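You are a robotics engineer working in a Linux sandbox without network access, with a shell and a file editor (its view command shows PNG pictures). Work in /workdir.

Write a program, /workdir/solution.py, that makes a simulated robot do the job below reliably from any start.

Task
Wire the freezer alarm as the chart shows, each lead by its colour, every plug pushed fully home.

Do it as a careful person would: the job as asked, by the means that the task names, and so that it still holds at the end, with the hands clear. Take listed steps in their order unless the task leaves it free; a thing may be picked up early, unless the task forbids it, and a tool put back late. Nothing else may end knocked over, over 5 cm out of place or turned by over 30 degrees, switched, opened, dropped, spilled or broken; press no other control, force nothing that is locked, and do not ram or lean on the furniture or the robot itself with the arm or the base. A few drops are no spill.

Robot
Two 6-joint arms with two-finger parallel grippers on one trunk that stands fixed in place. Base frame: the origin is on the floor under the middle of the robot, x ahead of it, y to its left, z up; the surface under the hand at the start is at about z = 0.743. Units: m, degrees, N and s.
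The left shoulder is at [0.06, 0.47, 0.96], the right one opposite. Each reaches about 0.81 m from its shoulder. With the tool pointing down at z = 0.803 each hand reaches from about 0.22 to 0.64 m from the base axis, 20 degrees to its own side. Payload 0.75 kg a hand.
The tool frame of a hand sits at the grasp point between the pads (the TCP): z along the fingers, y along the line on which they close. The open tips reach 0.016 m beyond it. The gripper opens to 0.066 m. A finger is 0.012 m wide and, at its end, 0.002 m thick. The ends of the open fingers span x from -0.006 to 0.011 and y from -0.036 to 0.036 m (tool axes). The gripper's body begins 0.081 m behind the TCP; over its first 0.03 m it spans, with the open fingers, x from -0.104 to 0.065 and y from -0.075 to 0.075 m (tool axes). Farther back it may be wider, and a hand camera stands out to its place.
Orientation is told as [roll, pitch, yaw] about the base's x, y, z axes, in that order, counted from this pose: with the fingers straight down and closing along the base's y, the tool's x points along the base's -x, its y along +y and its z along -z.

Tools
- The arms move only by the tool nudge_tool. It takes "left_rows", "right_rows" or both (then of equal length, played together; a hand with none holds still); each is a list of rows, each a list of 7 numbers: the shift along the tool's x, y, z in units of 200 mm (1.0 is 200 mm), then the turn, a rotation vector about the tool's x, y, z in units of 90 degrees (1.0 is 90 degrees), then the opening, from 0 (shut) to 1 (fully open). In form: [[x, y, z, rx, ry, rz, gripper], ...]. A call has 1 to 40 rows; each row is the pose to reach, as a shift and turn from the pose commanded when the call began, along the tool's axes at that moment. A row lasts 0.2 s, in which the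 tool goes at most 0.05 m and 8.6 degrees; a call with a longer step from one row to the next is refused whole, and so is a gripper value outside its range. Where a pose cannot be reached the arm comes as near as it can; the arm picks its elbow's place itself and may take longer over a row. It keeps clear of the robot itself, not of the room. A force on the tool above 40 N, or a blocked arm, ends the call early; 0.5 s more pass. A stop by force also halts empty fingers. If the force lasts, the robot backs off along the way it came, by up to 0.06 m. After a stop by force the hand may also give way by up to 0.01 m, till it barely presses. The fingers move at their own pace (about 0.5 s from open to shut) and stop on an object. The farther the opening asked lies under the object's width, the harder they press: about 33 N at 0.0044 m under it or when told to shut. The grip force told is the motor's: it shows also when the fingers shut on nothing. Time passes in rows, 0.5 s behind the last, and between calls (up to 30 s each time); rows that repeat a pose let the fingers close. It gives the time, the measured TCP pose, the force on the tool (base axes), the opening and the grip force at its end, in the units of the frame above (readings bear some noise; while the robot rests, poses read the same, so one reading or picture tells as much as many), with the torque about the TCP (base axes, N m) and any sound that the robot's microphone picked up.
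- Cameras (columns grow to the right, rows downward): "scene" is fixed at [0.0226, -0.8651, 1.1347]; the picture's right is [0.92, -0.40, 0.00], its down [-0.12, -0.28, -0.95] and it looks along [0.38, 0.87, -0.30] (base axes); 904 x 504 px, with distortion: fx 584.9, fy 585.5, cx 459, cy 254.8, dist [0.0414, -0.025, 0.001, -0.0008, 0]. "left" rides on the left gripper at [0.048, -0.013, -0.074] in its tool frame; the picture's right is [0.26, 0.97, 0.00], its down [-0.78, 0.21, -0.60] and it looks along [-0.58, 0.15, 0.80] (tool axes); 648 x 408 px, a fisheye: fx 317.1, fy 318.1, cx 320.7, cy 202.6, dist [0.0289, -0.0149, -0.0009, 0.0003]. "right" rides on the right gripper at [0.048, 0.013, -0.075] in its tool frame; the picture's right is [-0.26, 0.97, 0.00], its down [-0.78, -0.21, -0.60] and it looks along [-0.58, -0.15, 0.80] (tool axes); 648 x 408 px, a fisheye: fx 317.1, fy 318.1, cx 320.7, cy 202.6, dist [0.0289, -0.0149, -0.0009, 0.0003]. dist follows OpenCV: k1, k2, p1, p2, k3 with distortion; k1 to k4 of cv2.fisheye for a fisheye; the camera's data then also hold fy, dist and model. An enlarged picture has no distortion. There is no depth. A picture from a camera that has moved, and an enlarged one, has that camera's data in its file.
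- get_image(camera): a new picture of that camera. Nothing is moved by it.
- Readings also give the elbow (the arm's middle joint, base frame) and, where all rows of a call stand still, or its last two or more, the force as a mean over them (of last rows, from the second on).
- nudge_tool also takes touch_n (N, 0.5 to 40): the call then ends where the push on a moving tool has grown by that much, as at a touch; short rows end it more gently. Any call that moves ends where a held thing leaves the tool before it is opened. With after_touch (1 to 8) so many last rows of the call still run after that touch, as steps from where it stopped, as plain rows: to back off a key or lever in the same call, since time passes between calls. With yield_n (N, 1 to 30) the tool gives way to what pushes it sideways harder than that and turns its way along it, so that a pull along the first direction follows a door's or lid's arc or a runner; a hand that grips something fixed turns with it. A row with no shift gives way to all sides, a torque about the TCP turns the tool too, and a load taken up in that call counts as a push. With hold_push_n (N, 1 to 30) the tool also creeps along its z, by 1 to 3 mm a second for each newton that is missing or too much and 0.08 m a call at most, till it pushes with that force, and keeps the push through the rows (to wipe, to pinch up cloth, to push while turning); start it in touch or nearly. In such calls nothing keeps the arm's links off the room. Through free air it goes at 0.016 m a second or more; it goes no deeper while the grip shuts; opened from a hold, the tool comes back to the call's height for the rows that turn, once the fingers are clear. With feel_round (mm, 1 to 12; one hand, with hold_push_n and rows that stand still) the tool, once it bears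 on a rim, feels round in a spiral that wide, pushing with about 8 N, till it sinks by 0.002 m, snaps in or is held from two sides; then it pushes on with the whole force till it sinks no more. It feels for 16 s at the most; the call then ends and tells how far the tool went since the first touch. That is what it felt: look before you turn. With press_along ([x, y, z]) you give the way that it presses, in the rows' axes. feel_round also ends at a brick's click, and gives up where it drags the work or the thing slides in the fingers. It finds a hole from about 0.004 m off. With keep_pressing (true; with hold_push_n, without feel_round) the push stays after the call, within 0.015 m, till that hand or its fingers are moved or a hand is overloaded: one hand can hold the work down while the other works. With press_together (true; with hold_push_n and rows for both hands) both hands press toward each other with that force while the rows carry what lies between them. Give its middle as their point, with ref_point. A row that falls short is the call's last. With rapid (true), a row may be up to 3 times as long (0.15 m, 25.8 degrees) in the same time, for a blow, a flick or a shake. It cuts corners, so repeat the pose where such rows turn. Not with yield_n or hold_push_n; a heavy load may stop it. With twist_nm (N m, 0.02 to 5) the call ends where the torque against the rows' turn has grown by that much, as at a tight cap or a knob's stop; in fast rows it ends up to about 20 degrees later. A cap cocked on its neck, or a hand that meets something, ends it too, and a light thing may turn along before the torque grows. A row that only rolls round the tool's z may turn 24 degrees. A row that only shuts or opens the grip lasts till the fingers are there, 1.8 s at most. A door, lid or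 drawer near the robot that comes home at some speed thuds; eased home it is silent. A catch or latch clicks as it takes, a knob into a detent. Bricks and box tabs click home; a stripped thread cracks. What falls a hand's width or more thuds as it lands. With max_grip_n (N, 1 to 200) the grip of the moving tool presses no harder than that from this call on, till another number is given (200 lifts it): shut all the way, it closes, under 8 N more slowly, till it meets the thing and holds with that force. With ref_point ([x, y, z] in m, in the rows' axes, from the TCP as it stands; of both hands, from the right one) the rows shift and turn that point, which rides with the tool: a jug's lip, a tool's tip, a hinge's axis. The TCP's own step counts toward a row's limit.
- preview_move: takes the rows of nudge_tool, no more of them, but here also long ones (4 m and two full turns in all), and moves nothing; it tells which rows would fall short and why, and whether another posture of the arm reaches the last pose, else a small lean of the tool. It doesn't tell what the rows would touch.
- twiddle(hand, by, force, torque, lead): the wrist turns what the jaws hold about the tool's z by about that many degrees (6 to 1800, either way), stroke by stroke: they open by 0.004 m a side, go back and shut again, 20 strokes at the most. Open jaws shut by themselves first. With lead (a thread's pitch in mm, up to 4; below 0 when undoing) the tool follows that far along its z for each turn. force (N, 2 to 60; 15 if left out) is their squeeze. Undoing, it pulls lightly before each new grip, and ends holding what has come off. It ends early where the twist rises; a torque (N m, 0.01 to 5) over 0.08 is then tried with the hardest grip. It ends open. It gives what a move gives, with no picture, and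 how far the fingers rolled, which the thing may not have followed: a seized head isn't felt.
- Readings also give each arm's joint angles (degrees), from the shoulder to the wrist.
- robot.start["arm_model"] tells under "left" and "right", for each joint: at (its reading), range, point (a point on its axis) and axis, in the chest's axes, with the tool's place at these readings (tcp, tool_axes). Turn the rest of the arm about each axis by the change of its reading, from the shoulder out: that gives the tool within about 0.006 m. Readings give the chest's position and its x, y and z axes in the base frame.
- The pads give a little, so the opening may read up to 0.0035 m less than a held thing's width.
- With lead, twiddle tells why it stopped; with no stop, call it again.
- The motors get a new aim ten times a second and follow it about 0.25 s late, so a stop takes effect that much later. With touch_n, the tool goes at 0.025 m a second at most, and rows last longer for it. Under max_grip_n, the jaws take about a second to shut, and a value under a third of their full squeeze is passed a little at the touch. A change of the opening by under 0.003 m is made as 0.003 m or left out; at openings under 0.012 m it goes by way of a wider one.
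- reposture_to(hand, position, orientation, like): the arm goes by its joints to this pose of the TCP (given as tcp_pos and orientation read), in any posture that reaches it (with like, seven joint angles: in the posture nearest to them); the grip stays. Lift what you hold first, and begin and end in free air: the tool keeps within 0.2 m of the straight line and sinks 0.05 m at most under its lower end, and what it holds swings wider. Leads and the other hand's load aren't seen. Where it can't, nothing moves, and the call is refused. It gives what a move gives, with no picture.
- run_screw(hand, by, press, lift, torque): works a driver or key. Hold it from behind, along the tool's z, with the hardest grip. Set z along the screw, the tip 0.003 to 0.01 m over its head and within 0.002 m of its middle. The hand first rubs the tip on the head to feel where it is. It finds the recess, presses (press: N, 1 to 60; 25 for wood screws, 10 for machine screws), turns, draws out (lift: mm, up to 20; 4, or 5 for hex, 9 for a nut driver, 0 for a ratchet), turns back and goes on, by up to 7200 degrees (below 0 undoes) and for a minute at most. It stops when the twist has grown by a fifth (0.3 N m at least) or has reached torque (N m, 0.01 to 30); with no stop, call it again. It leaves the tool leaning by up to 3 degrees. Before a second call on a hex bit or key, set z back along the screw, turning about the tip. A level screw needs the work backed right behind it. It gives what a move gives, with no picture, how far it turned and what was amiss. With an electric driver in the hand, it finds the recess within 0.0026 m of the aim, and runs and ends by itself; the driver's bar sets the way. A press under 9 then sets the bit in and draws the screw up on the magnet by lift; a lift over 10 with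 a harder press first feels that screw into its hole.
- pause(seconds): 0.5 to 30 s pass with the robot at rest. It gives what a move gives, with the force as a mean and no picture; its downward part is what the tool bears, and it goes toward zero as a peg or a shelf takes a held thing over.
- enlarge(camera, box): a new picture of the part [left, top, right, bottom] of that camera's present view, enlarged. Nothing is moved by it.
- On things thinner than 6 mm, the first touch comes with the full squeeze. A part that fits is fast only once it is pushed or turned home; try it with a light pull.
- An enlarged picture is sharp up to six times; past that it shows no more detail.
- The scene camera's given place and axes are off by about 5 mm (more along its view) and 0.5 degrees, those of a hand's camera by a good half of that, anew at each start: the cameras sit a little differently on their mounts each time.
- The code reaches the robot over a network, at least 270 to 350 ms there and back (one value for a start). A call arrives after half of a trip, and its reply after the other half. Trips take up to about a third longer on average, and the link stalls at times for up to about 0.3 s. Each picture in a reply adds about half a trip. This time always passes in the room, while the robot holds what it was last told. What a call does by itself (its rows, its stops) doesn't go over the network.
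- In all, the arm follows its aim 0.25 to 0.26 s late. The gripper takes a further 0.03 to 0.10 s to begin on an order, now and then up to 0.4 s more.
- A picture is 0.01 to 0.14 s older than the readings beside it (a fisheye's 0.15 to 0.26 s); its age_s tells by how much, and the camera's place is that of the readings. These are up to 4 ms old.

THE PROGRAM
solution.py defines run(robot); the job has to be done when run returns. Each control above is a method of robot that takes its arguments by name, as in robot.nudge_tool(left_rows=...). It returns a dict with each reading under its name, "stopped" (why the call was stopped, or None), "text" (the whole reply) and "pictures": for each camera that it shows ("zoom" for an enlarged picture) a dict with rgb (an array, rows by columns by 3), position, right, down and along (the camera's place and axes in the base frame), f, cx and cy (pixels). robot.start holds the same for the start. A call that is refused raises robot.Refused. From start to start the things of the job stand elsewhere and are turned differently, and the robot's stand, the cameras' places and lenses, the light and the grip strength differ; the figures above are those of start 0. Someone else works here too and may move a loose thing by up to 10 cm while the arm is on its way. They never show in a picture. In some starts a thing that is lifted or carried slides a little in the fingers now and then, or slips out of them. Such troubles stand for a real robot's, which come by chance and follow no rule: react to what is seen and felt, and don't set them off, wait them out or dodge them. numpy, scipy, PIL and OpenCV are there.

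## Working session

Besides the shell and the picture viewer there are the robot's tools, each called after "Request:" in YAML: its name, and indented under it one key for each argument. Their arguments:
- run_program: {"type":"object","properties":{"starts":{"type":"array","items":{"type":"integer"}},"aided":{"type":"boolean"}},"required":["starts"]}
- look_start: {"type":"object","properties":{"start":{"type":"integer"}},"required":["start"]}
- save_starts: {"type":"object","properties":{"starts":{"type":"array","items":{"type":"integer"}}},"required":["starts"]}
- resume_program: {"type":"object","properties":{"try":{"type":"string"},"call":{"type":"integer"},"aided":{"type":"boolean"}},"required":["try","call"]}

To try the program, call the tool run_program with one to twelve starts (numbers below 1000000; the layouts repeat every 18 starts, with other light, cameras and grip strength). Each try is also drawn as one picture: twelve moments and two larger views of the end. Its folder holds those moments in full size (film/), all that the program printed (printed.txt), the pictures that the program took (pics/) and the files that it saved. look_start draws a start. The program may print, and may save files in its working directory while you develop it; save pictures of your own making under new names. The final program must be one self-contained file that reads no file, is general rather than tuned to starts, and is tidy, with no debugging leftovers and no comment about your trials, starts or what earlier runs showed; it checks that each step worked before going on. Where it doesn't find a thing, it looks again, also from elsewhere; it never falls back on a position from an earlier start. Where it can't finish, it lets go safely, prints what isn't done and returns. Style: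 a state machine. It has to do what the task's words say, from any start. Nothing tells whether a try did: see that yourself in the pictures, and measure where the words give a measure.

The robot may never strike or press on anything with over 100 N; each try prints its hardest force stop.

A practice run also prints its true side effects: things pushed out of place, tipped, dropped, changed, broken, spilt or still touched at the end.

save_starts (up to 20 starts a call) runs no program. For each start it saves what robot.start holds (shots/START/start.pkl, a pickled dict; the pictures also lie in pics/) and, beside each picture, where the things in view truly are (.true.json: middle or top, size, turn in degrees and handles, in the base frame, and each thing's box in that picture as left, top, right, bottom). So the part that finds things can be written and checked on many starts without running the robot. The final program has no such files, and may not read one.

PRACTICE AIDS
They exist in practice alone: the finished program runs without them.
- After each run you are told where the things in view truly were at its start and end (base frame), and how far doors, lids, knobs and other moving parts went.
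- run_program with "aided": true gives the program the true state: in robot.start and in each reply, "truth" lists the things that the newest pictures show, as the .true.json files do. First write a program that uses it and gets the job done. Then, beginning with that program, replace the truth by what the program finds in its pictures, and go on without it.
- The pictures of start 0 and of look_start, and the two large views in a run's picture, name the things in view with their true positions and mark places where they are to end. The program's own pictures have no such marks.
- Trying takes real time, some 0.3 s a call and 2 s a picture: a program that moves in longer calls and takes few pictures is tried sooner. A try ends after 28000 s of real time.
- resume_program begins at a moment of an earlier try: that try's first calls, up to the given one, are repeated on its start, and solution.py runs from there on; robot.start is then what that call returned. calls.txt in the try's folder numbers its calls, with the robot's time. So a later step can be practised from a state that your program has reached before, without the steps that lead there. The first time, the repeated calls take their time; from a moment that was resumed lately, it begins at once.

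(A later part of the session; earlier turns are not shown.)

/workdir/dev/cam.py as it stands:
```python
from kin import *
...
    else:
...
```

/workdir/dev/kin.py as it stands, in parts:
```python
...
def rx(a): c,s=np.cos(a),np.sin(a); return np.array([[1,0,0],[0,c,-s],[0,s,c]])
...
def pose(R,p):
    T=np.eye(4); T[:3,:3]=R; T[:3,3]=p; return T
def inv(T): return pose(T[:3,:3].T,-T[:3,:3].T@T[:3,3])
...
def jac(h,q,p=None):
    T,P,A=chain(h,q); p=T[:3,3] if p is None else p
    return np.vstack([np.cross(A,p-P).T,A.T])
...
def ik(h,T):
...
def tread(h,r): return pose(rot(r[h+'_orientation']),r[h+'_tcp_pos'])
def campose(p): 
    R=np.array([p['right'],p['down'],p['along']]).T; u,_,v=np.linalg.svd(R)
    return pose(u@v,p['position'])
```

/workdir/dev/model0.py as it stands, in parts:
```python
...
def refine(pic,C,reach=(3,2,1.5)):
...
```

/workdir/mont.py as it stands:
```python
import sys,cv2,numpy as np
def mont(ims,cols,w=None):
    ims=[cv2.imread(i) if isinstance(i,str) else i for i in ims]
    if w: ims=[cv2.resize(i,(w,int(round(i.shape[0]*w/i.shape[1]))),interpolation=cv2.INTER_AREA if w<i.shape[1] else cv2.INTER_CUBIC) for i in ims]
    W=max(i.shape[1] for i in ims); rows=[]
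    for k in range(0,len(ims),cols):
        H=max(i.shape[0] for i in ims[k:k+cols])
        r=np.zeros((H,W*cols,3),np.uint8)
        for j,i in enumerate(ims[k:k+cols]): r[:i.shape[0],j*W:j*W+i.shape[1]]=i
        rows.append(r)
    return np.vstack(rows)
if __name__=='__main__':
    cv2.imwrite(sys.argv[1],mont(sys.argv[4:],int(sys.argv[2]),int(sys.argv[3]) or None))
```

View /workdir/tmp/a.png

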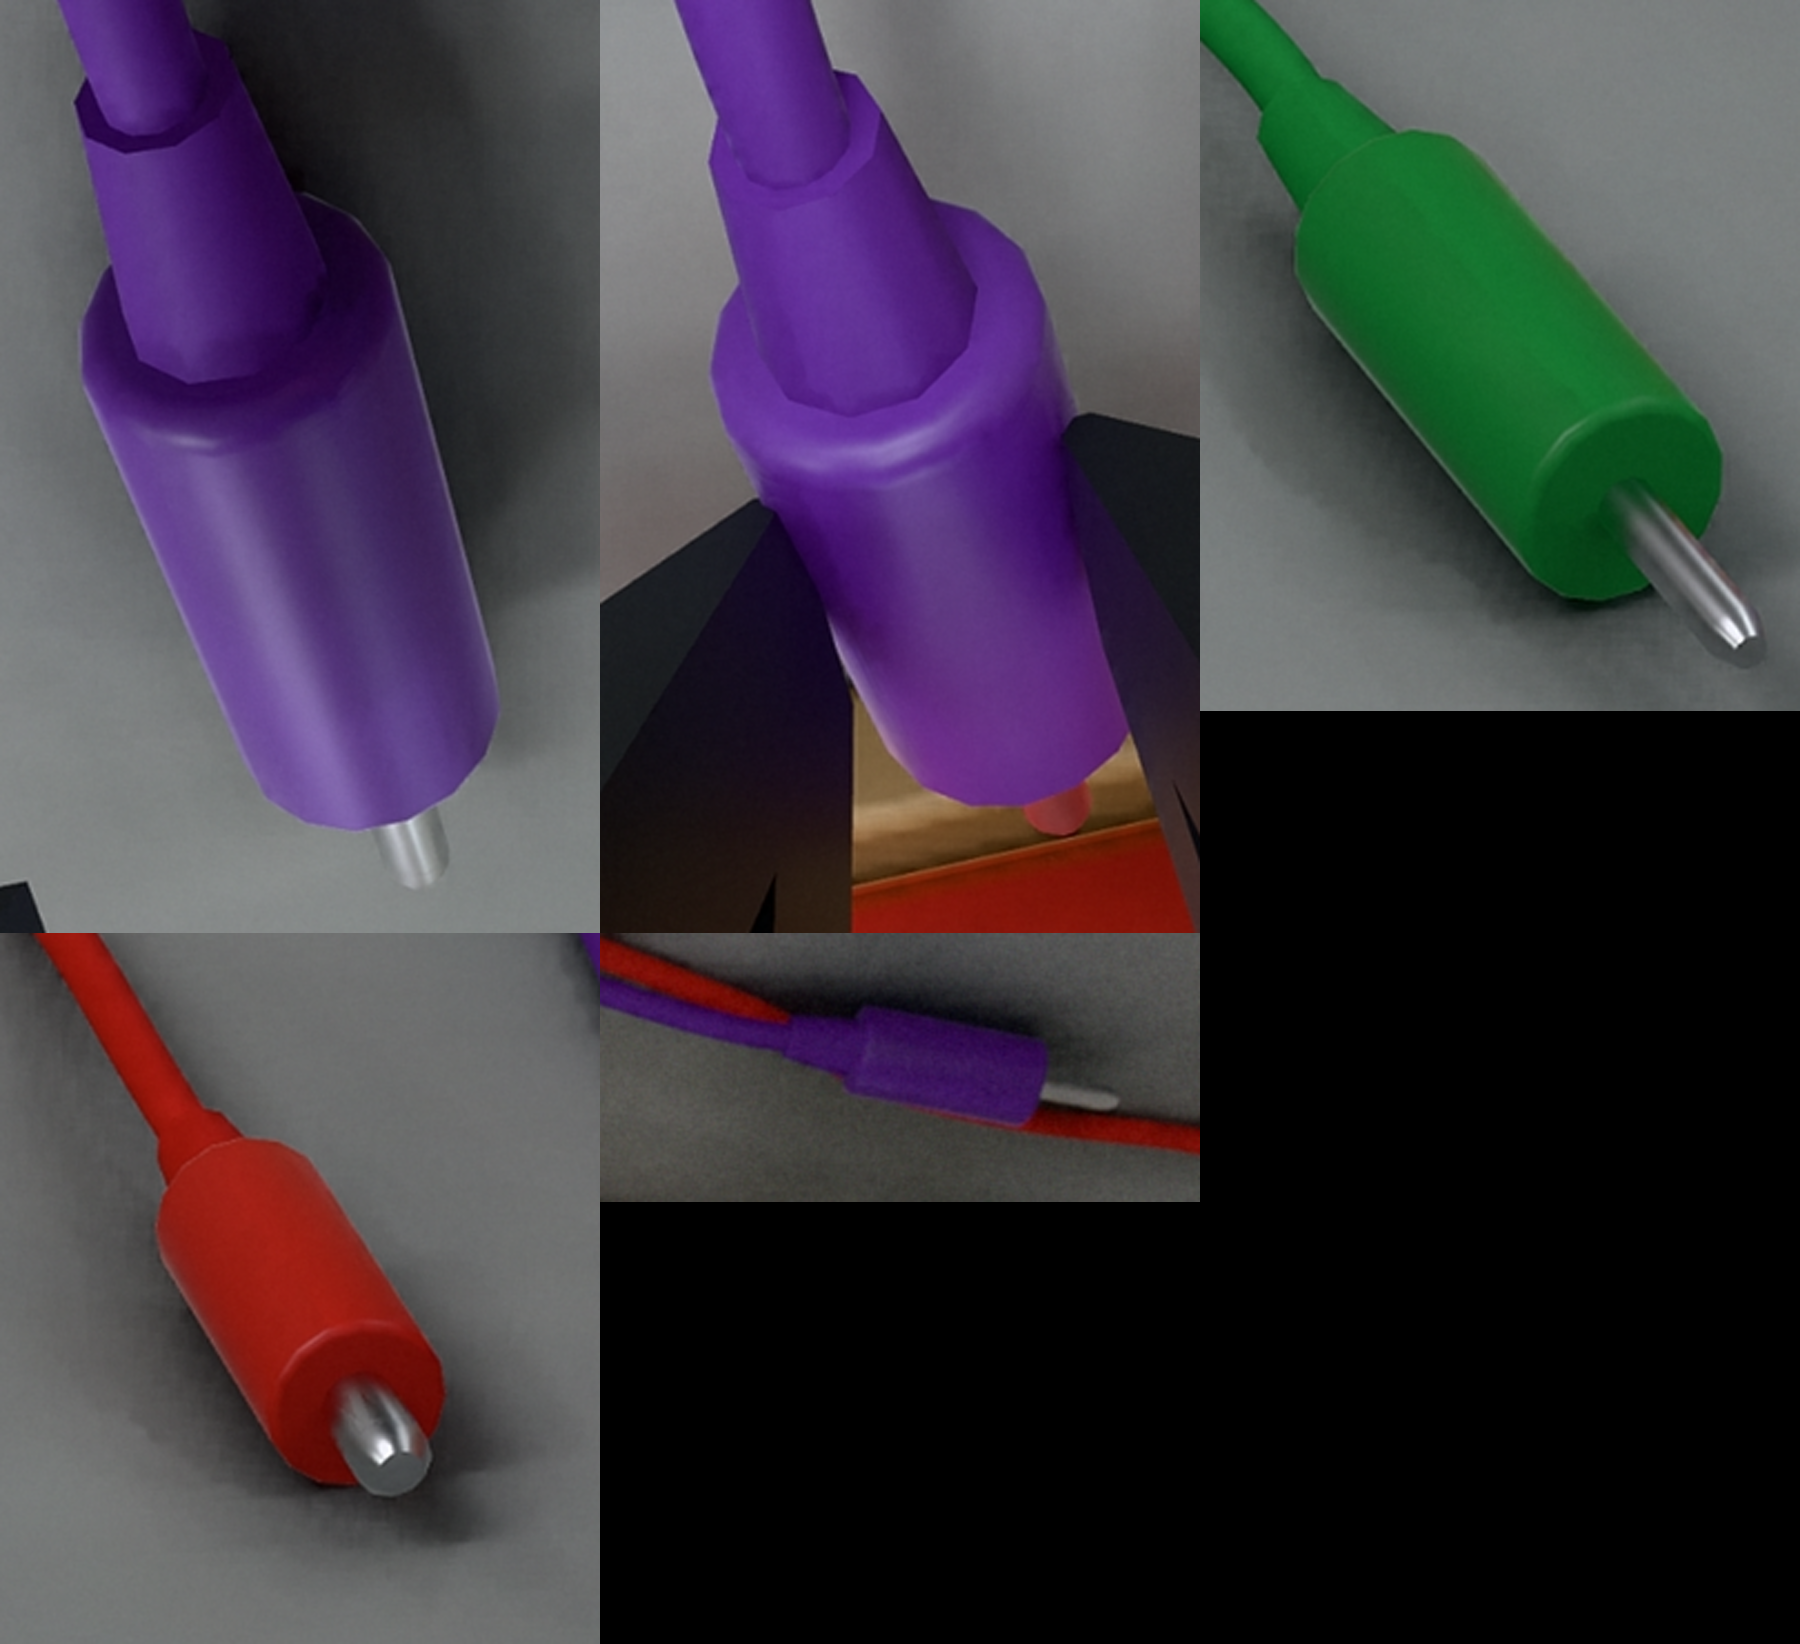

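```bash
cd /workdir/dev; cat > m12.py <<'EOF'
from cam import *; from plot import *
import glob
np.set_printoptions(precision=2,suppress=True,linewidth=200)
L=pickle.load(open(glob.glob('../runs/006*/log.pkl')[0],'rb')); h='right'
QC=np.degrees([ik(h,e[2]) for e in L[2:]]); Q=np.degrees([ik(h,tread(h,e[3])) for e in L[2:]])
F=np.array([e[3][h+'_contact_force']+e[3][h+'_torque'] for e in L[2:]]); lag=QC-Q
A=np.linalg.lstsq(np.c_[lag,np.ones(len(F))],F,rcond=None)[0]; print(A.T); print((np.c_[lag,np.ones(len(F))]@A-F).std(0))
J=jac(h,np.radians(Q[0])); print(np.linalg.inv(J.T)); print(np.linalg.pinv(J[:3].T)); print(J.T@A[:6].T)
L=pickle.load(open(glob.glob('../runs/004*/log.pkl')[0],'rb'))
for e in L[3:15]:
    if e[0]=='move': r=e[3]; q=ik(h,tread(h,r)); print(np.degrees(ik(h,e[2])-q),jac(h,q).T@(r[h+'_contact_force']+r[h+'_torque']),r[h+'_torque'],r[h+'_grasp_force'])
EOF
python3 m12.py
```

```text
[[ 0.45 -3.33  6.96  0.38  2.99 -1.04 -0.94]
 [-1.5  -3.16  6.59  0.35  3.36 -0.38 -1.04]
 [ 0.78  4.34  0.71 -0.62 -0.83 -0.6   0.3 ]
 [ 0.01  0.02 -0.11 -0.1   0.08 -0.07 -0.01]
 [ 0.07  0.02  0.11 -0.06 -0.02 -0.06 -0.01]
 [-0.05 -0.02 -0.13  0.05  0.03  0.06  0.  ]]
[1.24 1.23 0.61 0.1  0.07 0.08]
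[[-1.56  1.81 -3.46  1.62  0.75 -3.27]
 [ 1.75  1.61 -3.09  0.8   1.95  0.47]
 [-0.   -2.2  -0.29  1.95  2.07 -2.38]
 [-0.32 -0.31  0.56  0.5  -1.16 -0.2 ]
 [-0.28  0.14 -0.65  2.07  0.69 -2.16]
 [-0.13 -0.15  0.29  0.12 -0.58 -1.08]]
[[-1.49  1.34 -2.12 -0.56 -1.21 -0.  ]
 [ 1.31  0.81 -1.32  0.09 -1.17 -0.  ]
 [ 0.16 -2.46  0.59  0.07  0.93  0.  ]]
[[-0.78 -0.38  0.62  0.09  0.56  0.19]
 [-0.23 -1.38 -1.67  0.24 -0.36  0.45]
 [ 0.08  0.55 -3.71 -0.01 -1.55  0.56]
 [-0.07  0.   -0.34 -0.12 -0.09  0.01]
 [ 0.26  0.72 -1.55 -0.04 -0.9   0.17]
 [ 0.05  0.02  0.06 -0.09  0.01 -0.08]]
[-0.14  0.44  0.28 -0.95  0.07  0.42] [-0.34 -0.8  -0.62 -0.22  0.1   0.05] [-0.02, 0.09, -0.1] 0.1
[-0.32  0.63  0.2  -1.    0.27  0.45] [ 0.29 -1.22 -1.14 -0.14 -0.06  0.07] [-0.1, 0.11, -0.14] 0.0
[-0.4   0.44  0.14 -1.05  0.16  0.51] [-0.27 -0.43  0.48  0.05  0.4   0.01] [0.14, -0.09, 0.03] 0.0
[-0.54  1.26 -0.01 -1.03 -0.38 -0.75] [ 0.24 -5.27  1.07  0.23  1.8   0.25] [0.76, -1.16, 0.33] 0.0
[-0.62  1.97 -0.05 -0.94 -0.61 -2.17] [ 0.33 -8.71  0.49  0.1   2.1   0.45] [1.3, -2.03, 0.56] 0.1
[-0.69  2.63  0.09 -0.86 -0.92 -3.43] [  0.36 -10.73   0.3    0.08   2.74   0.59] [1.36, -2.2, 0.49] 0.1
[-0.74  2.62  0.05 -0.65 -0.87 -3.52] [  0.24 -10.42   0.57   0.1    2.81   0.62] [1.32, -2.22, 0.48] 32.9
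```

```bash
cd /workdir/dev; cat > m13.py <<'EOF'
from cam import *
import sys; sys.path.append('..')
from mont import mont
def wire(im,p,C,lo,hi,col):
    for a in range(3):
        for i in (0,1):
            for j in (0,1):
                P=np.zeros((20,3)); P[:,a]=np.linspace(lo[a],hi[a],20); b,c=(a+1)%3,(a+2)%3; P[:,b]=(lo,hi)[i][b]; P[:,c]=(lo,hi)[j][c]
                P=P[((P-C[:3,3])@C[:3,2])>.6*np.linalg.norm(P-C[:3,3],axis=1)]
                if len(P)>1: cv2.polylines(im,[np.round(project(p,C,P)).astype(np.int32)],False,col,1)
ims=[]
for s in (6,13):
    p=pickle.load(open(f'../shots/{s}/start.pkl','rb'))['pictures']['scene']; im=(255*(p['rgb']/255)**.6).astype(np.uint8)[...,::-1].copy()
    wire(im,p,campose(p),[-.25,-.62,.79],[.18,.62,.833],(0,255,255)); ims.append(im)
L=pickle.load(open('../runs/003_start0/log.pkl','rb')); poses=pickle.load(open('poses1.pkl','rb'))
from model0 import refine
BOX=[([0,325,-30],[60,395,33]),([0,179,-30],[60,261,37]),([0,-119,-30],[80,119,62]),([0,-221,-30],[60,-139,37]),([0,-316,-30],[65,-244,43]),([0,-416,-30],[75,-344,37]),([-12,-440,-40],[90,440,-30]),([27,-183,37],[33,-177,72]),([12,342,33],[48,378,72]),([-330,-650,-41],[380,650,-40]),([170,-210,50],[320,210,325])]
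for i in (1,4,26,8):
    p=L[i][3]['pictures']['zoom']; C=poses[i].copy(); C[:3,3]/=1.007; C=refine(p,C,(5,5,3,2))[0] if i>4 else pose(rx(-.003),[0,.0006,0])@C; im=p['rgb'][...,::-1].copy()
    for lo,hi in BOX: wire(im,p,C,np.array(lo)/1000,np.array(hi)/1000,(0,255,255))
    ims.append(im[:506] if i<5 else im[::-1,::-1][100:606])
cv2.imwrite('../tmp/a.png',mont(ims,2))
EOF
python3 m13.py
```

```text
(no output)
```

View /workdir/tmp/a.png

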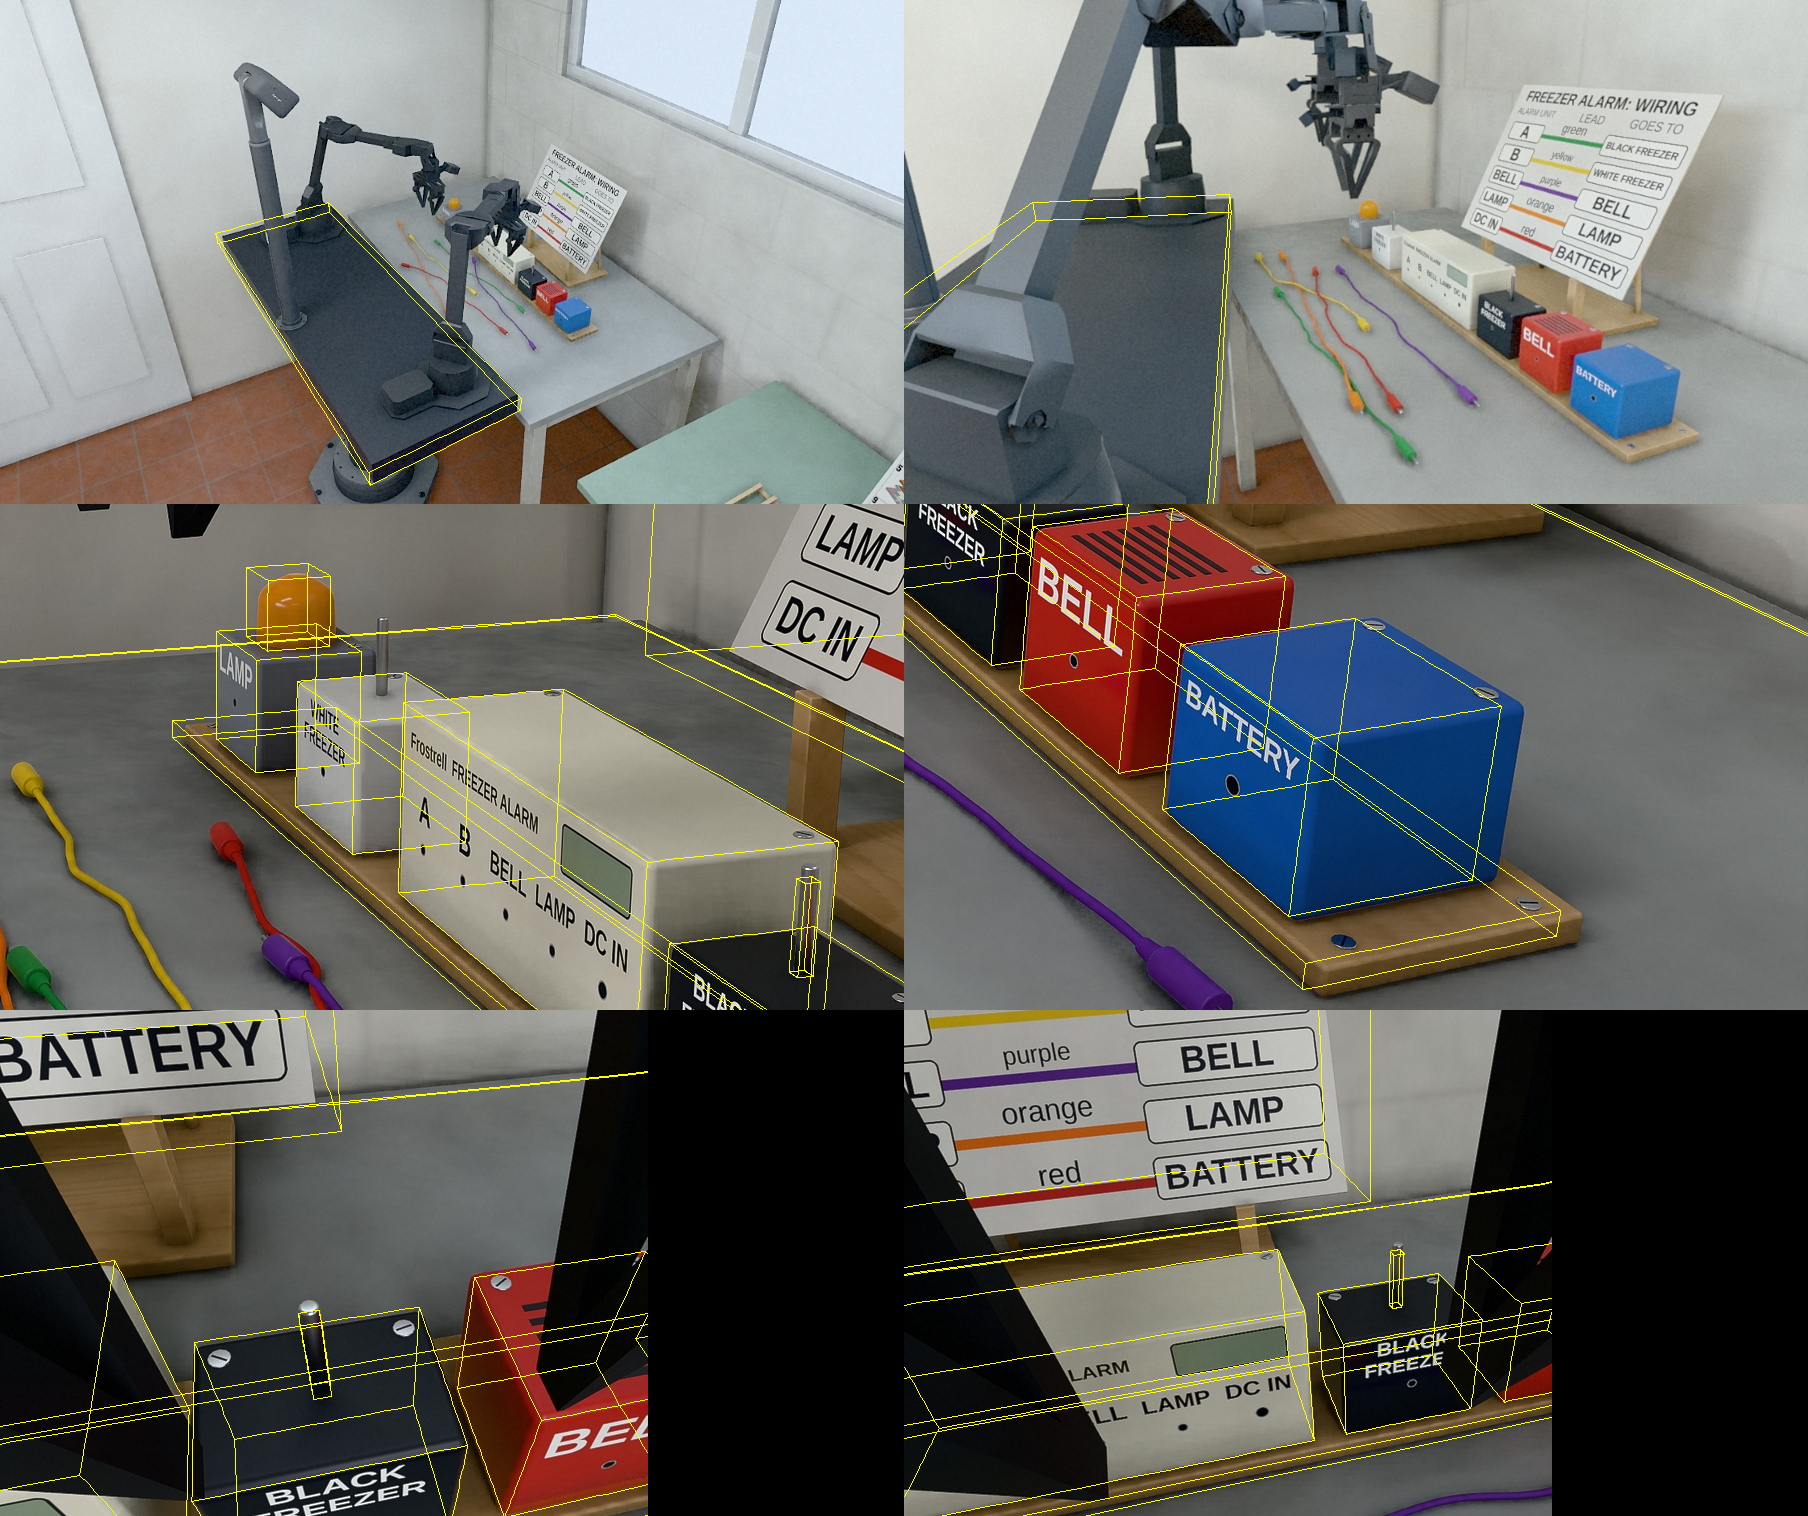

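```bash
cd /workdir; ls; ls dev runs; cat dev/kin.py; cat dev/rig.py
```

```text
dev
mont.py
pics
runs
sheet.py
shots
solution.py
start0
tmp
dev:
cal0.py
cam.py
d3.pkl
e2.py
e3.py
e4.py
e5.py
font.py
font_src.py
kin.py
m1.py
m10.py
m11.py
m12.py
m13.py
m2.py
m3.py
m4.py
m5.py
m6.py
m7.py
m8.py
m9.py
model0.py
plot.py
poses0.pkl
poses1.pkl
rig.py
tex0.png
tex1.png

runs:
002_start0
003_start0
004_start0
005_start16
006_start0
import numpy as np, cv2, pickle, time
from scipy.spatial.transform import Rotation as Rot
TOOL_DOWN=np.diag([-1.,1,-1])
def rot(o): return Rot.from_euler('xyz',o,degrees=True).as_matrix()@TOOL_DOWN
def rpy(R): return Rot.from_matrix(R@TOOL_DOWN).as_euler('xyz',degrees=True)
def rx(a): c,s=np.cos(a),np.sin(a); return np.array([[1,0,0],[0,c,-s],[0,s,c]])
def ry(a): c,s=np.cos(a),np.sin(a); return np.array([[c,0,s],[0,1,0],[-s,0,c]])
def rz(a): c,s=np.cos(a),np.sin(a); return np.array([[c,-s,0],[s,c,0],[0,0,1]])
def pose(R,p):
    T=np.eye(4); T[:3,:3]=R; T[:3,3]=p; return T
def inv(T): return pose(T[:3,:3].T,-T[:3,:3].T@T[:3,3])
def rv(R): return Rot.from_matrix(R).as_rotvec()
def expr(w): return Rot.from_rotvec(w).as_matrix()
SIDE={'left':1,'right':-1}
UPPER=np.array([0.05955,0,0.3]); FORE=0.3; HAND=0.1997
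FLANGE=np.array([[0,0,1.],[0,1,0],[-1,0,0]])
def shoulder(h): return np.array([0.06,0.47*SIDE[h],0.96])
def chain(h,q):
    S=shoulder(h); R1=rz(q[0]); R2=R1@ry(q[1]); E=S+R2@UPPER
    R3=R2@ry(q[2]-np.pi/2); W=E+R3[:,0]*FORE; R4=R3@rx(q[3]); R5=R4@ry(q[4]); R6=R5@rx(q[5])
    T=pose(R6@FLANGE,W+R6[:,0]*HAND)
    return T,np.array([S,S,E,W,W,W]),np.array([[0,0,1],R1[:,1],R1[:,1],R3[:,0],R4[:,1],R5[:,0]])
def fk(h,q): return chain(h,q)[0]
def jac(h,q,p=None):
    T,P,A=chain(h,q); p=T[:3,3] if p is None else p
    return np.vstack([np.cross(A,p-P).T,A.T])
def qread(h,r):
    a=np.radians(np.array(r[h+'_joint angles'])[[0,1,3,4,5,6]]); s=-SIDE[h]
    return a*np.array([s,1,1,s,1,s])
LIM=np.radians([[-175,175],[-104,70],[2,178],[-175,175],[-105,126],[-175,175]])
def ik(h,T):
    R=T[:3,:3]@FLANGE.T; W=T[:3,3]-R[:,0]*HAND-shoulder(h)
    q0=np.arctan2(W[1],W[0]); r=np.hypot(W[0],W[1]); d=np.hypot(r,W[2]); L=np.linalg.norm(UPPER); off=np.arctan2(UPPER[0],UPPER[2])
    c=(d*d-L*L-FORE*FORE)/(2*L*FORE)
    if abs(c)>=1: return None
    bend=np.arccos(c); q1=np.arctan2(r,W[2])-np.arctan2(FORE*np.sin(bend),L+FORE*c)-off; q2=bend+off
    M=(rz(q0)@ry(q1+q2-np.pi/2)).T@R
    q4=np.arccos(np.clip(M[0,0],-1,1)); q3=np.arctan2(M[1,0],-M[2,0]); q5=np.arctan2(M[0,1],M[0,2])
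    return np.array([q0,q1,q2,q3,q4,q5])
def tread(h,r): return pose(rot(r[h+'_orientation']),r[h+'_tcp_pos'])
def campose(p): 
    R=np.array([p['right'],p['down'],p['along']]).T; u,_,v=np.linalg.svd(R)
    return pose(u@v,p['position'])
class Rig:
    def __init__(s,robot):
        s.robot=robot; s.last=robot.start; s.log=[('start',robot.start)]
        s.cmd={h:tread(h,robot.start) for h in SIDE}; s.g={h:1.0 for h in SIDE}
    def rows(s,h,T,g,step=0.03,turn=7):
        D=inv(s.cmd[h])@T; d=D[:3,3]; w=np.degrees(rv(D[:3,:3]))
        n=int(max(1,np.ceil(np.linalg.norm(d)/step),np.ceil(np.linalg.norm(w)/turn)))
        return [[float(x) for x in list(d*k/n/0.2)+list(w*k/n/90)+[g]] for k in range(1,n+1)]
    def move(s,h,T,g=None,hold=1,step=0.03,turn=7,quiet=False,**kw):
        if g is not None: s.g[h]=g
        rows=s.rows(h,T,s.g[h],step,turn); rows+=[rows[-1]]*hold
        r=s.robot.nudge_tool(**{h+'_rows':rows},**kw)
        s.cmd[h]=T; s.last=r
        extra=[l for l in r['text'].split('\n') if not any(l.startswith(x) for x in ('left_','right_','chest','time_s')) and 'joints allow' not in l]
        if not quiet or extra: print(len(s.log),'cmd',h,T[:3,3].round(4),rpy(T[:3,:3]).round(1),'->',r[h+'_tcp_pos'],r[h+'_orientation'],r[h+'_contact_force'],r[h+'_gripper_width'],r['stopped'],r['time_s'],extra)
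        s.log.append(('move',h,T,r)); return r
    def go(s,h,p,o,g=None,**kw): return s.move(h,pose(rot(o),p),g,**kw)
    def pic(s,c):
        r=s.robot.get_image(camera=c); s.log.append(('pic',c,None,r)); return r
    def zoom(s,c,b):
        r=s.robot.enlarge(camera=c,box=[int(x) for x in b]); s.log.append(('zoom',c,b,r)); return r
    def save(s): pickle.dump(s.log,open('log.pkl','wb'))
```

```bash
cd /workdir; cat dev/cal0.py; cat dev/e3.py; cat dev/cam.py; cat dev/model0.py
```

```text
X0=np.array([-0.00001, -0.     ,  0.00972, -0.00546, -0.00454,  0.00009, -0.02421,  0.01449, -0.00175,  0.07861, -0.00006, -0.05934, -0.00315,  0.00867,  0.00276, -0.00074, -0.00245, -0.0061 , -0.00414,
       -0.00302,  0.03156, -0.13021,  0.00176,  0.0098 , -0.0031 , -0.01989,  0.01733, -0.04667, -0.00231,  0.00164,  0.00061, -0.00231, -0.00007, -0.00064, -0.01098,  0.00393,  0.03856,  0.02915])
def P6(x): return pose(expr(x[:3]),x[3:])
Y={'left':X0[6:22],'right':X0[22:]}
BOARD=pose(rz(np.radians(-7.5)),[0.546,-0.017,0.783])@P6(X0[:6])
def dqs(h,q):
    y=Y[h]; J=jac(h,q); dq=y[:6].copy(); dq[1:5]-=y[12:16]*J[2,1:5]; return dq
def true(h,Tr): q=ik(h,Tr); return fk(h,q+dqs(h,q))
def toread(h,T):
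    qt=ik(h,T); q=qt
    for k in range(3): q=qt-dqs(h,q)
    return fk(h,q)
def servo(g,h,T,n=3,gr=None,**kw):
    Tr=toread(h,T); qt=ik(h,Tr)
    for k in range(n):
        qm=ik(h,tread(h,g.last)); qc=ik(h,g.cmd[h])
        r=g.move(h,fk(h,qt+(qc-qm)*(1 if abs(qt-qm).max()<.15 else 0)),gr,quiet=True,**kw)
        E=tread(h,r); print(len(g.log)-1,'err',((E[:3,3]-Tr[:3,3])*1000).round(1),np.degrees(ik(h,E)-qt).round(2),'lag',np.degrees(ik(h,g.cmd[h])-ik(h,E)).round(2),r[h+'_contact_force'])
        if np.linalg.norm(E[:3,3]-Tr[:3,3])<.0006: break
def trans(*p): return pose(np.eye(3),p)
def grasp_pose(p,yaw,tilt,roll=0):
    return pose(rz(np.radians(yaw))@rx(np.radians(roll))@ry(np.radians(-tilt))@TOOL_DOWN,p)@trans(0,0,-0.012)
def run(robot):
    g=Rig(robot); h='right'
    c=np.array([0.444,-0.441,0.7495]); yaw=176+90-360
    g.move(h,toread(h,grasp_pose(c+[0,0,.1],yaw,30)),0.45); g.pic(h)
    servo(g,h,grasp_pose(c+[0,0,.025],yaw,30)); g.pic(h); g.zoom(h,[250,40,410,200])
    servo(g,h,grasp_pose(c+[0,0,.001],yaw,30),step=.006); g.pic(h); g.zoom(h,[250,40,410,200]); g.zoom('scene',[590,380,740,480])
    g.move(h,g.cmd[h],0.0,hold=4); g.pic(h); g.zoom(h,[250,40,410,200]); g.zoom('scene',[590,380,740,480])
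    servo(g,h,grasp_pose(c+[0,0,.045],yaw,30),1,step=.01); print(g.pic(h)['truth']); g.zoom(h,[250,40,410,200])
    by=np.degrees(np.arctan2(BOARD[1,0],BOARD[0,0]))
    servo(g,h,grasp_pose((BOARD@[-.07,-.28,0,1])[:3],by,30),2); print(g.pic(h)['truth']); g.zoom(h,[250,40,410,200]);g.zoom('scene',[450,260,750,460])
    servo(g,h,grasp_pose((BOARD@[-.04,-.28,0,1])[:3],by,30),3); print(g.pic(h)['truth']); g.zoom(h,[250,40,410,200]);g.zoom('scene',[540,300,690,400])
    g.save()
from kin import *
def project(pic,C,P):
    X=(np.asarray(P,float)-C[:3,3])@C[:3,:3]; f=pic['f']; fy=pic.get('fy',f); m=pic.get('model')
    if m=='fisheye':
        r=np.hypot(X[...,0],X[...,1])+1e-12; t=np.arctan2(r,X[...,2]); k=pic['dist']; t2=t*t
        s=t*(1+t2*(k[0]+t2*(k[1]+t2*(k[2]+t2*k[3]))))/r; x=X[...,0]*s; y=X[...,1]*s
    else:
        z=np.maximum(X[...,2],1e-4); x=X[...,0]/z; y=X[...,1]/z
        if m=='radial':
            k=pic['dist']; r2=x*x+y*y; s=1+r2*(k[0]+r2*(k[1]+r2*k[4]))
            x,y=x*s+2*k[2]*x*y+k[3]*(r2+2*x*x),y*s+k[2]*(r2+2*y*y)+2*k[3]*x*y
    return np.stack([f*x+pic['cx'],fy*y+pic['cy']],-1)
def rect(pic,C,B,u0,u1,w0,w1,res,v=0):
    U,W=np.meshgrid(np.arange(u1,u0,-res),np.arange(w1,w0,-res))
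    P=np.stack([U*0+v,U,W],-1)@B[:3,:3].T+B[:3,3]
    m=project(pic,C,P).astype(np.float32)
    return cv2.remap(pic['rgb'],m[...,0],m[...,1],cv2.INTER_CUBIC)
from cam import *; from font import *
LABELS=[("LAMP", 360.01, 12.32, 14.05, 58.72,1),("WHITE", 220.1, 24.15, 8.7, 40.32,-1),("FREEZER", 220.0, 10.5, 8.7, 58.45,-1),("A", 90.05, 12, 12.86, 13.47,-1),("B", 45.1, 12.0, 12.88, 13.6,-1),("BELL", 0.15, 13.53, 9.63, 37.03,-1),("LAMP", -44.95, 14.15, 9.02, 36.90,-1),("DC IN", -89.82, 13.92, 9.36, 37.24,-1),("Frostrell", 87.9, 43.67, 7.08, 41.47,-1),("FREEZER", 37.45, 43.67, 7.08, 48.38,-1),("ALARM", -7.8, 43.67, 7.08, 37.34,-1),("BLACK", -180.0, 24.15, 8.7, 43.85,1),("FREEZER", -180.0, 10.5, 8.7, 58.45,1),("BELL", -280.0, 16.35, 16.26, 61.44,1),("BATTERY", -380.0, 17.18, 9.21, 61.61,1)]
HOLES=[360,220,90,45,0,-45,-90,-180,-280,-380]
def edge_model():
    P=[];N=[]
    def add(p,sgn,step=0.8):
        if cv2.contourArea(np.float32(p),True)<0: p=p[::-1]
        for a,b in zip(p,np.roll(p,-1,0)):
            l=np.linalg.norm(b-a); n=max(1,int(l/step)); t=(b-a)/l
            for s in (np.arange(n)+.5)/n: P.append(a+(b-a)*s); N.append(np.array([-t[1],t[0]])*sgn)
    for text,uc,w0,h,wd,pol in LABELS:
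        o,adv=word_outlines(text)
        for gl in o:
            for k,p in enumerate(gl): add(np.c_[uc-(p[:,0]/adv-.5)*wd,w0+p[:,1]*h/100],pol*(1 if k==0 else -1))
    th=np.arange(24)/24*2*np.pi
    for u in HOLES:
        r=3.25 if u in(-90,-380) else 2.2; add(np.c_[u+r*np.cos(th),r*np.sin(th)],-1)
    P=np.array(P)/1000;N=np.array(N)
    return np.c_[P[:,0]*0,P],np.c_[N[:,0]*0,N]
EP,EN=edge_model()
def refine(pic,C,reach=(3,2,1.5)):
    g=cv2.GaussianBlur(pic['rgb'].astype(np.float32).mean(2),(0,0),.8); Hh,Ww=g.shape; C0=C
    for R in reach:
        uv=project(pic,C,EP); m=(uv[:,0]>5)&(uv[:,0]<Ww-5)&(uv[:,1]>5)&(uv[:,1]<Hh-5); P=EP[m];N=EN[m];uv=uv[m]
        t=project(pic,C,P+1e-4*np.cross(N,[1,0,0]))-uv; t/=np.linalg.norm(t,axis=1)[:,None]; n=np.c_[-t[:,1],t[:,0]]
        n*=np.sign(((project(pic,C,P+1e-4*N)-uv)*n).sum(1))[:,None]
        s=np.arange(-R-1,R+1.01,.5); q=(uv[:,None]+n[:,None]*s[None,:,None]).astype(np.float32)
        v=cv2.remap(g,q[...,0],q[...,1],cv2.INTER_CUBIC); d=v[:,2:]-v[:,:-2]; j=d[:,1:-1].argmax(1)+1; i=np.arange(len(j))
        a,b,c=d[i,j-1],d[i,j],d[i,j+1]; ok=(b>=a)&(b>=c)&(b>0.4*np.percentile(b,90)); off=s[j+1]+.25*(a-c)/(a-2*b+c-1e-9)
        P,n,tg=P[ok],n[ok],(uv+n*off[:,None])[ok]
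        for it in range(5):
            f=lambda x:((project(pic,C@pose(expr(x[:3]),x[3:]),P)-tg)*n).sum(1)
            r=f(np.zeros(6)); J=np.array([(f(e*1e-6)-r)/1e-6 for e in np.eye(6)]).T; w=1/(1+(r/(R/4))**2)
            x=-np.linalg.solve(J.T@(J*w[:,None])+np.eye(6)*10,J.T@(w*r)); C=C@pose(expr(x[:3]),x[3:])
    return C,len(r),np.median(abs(r))
```

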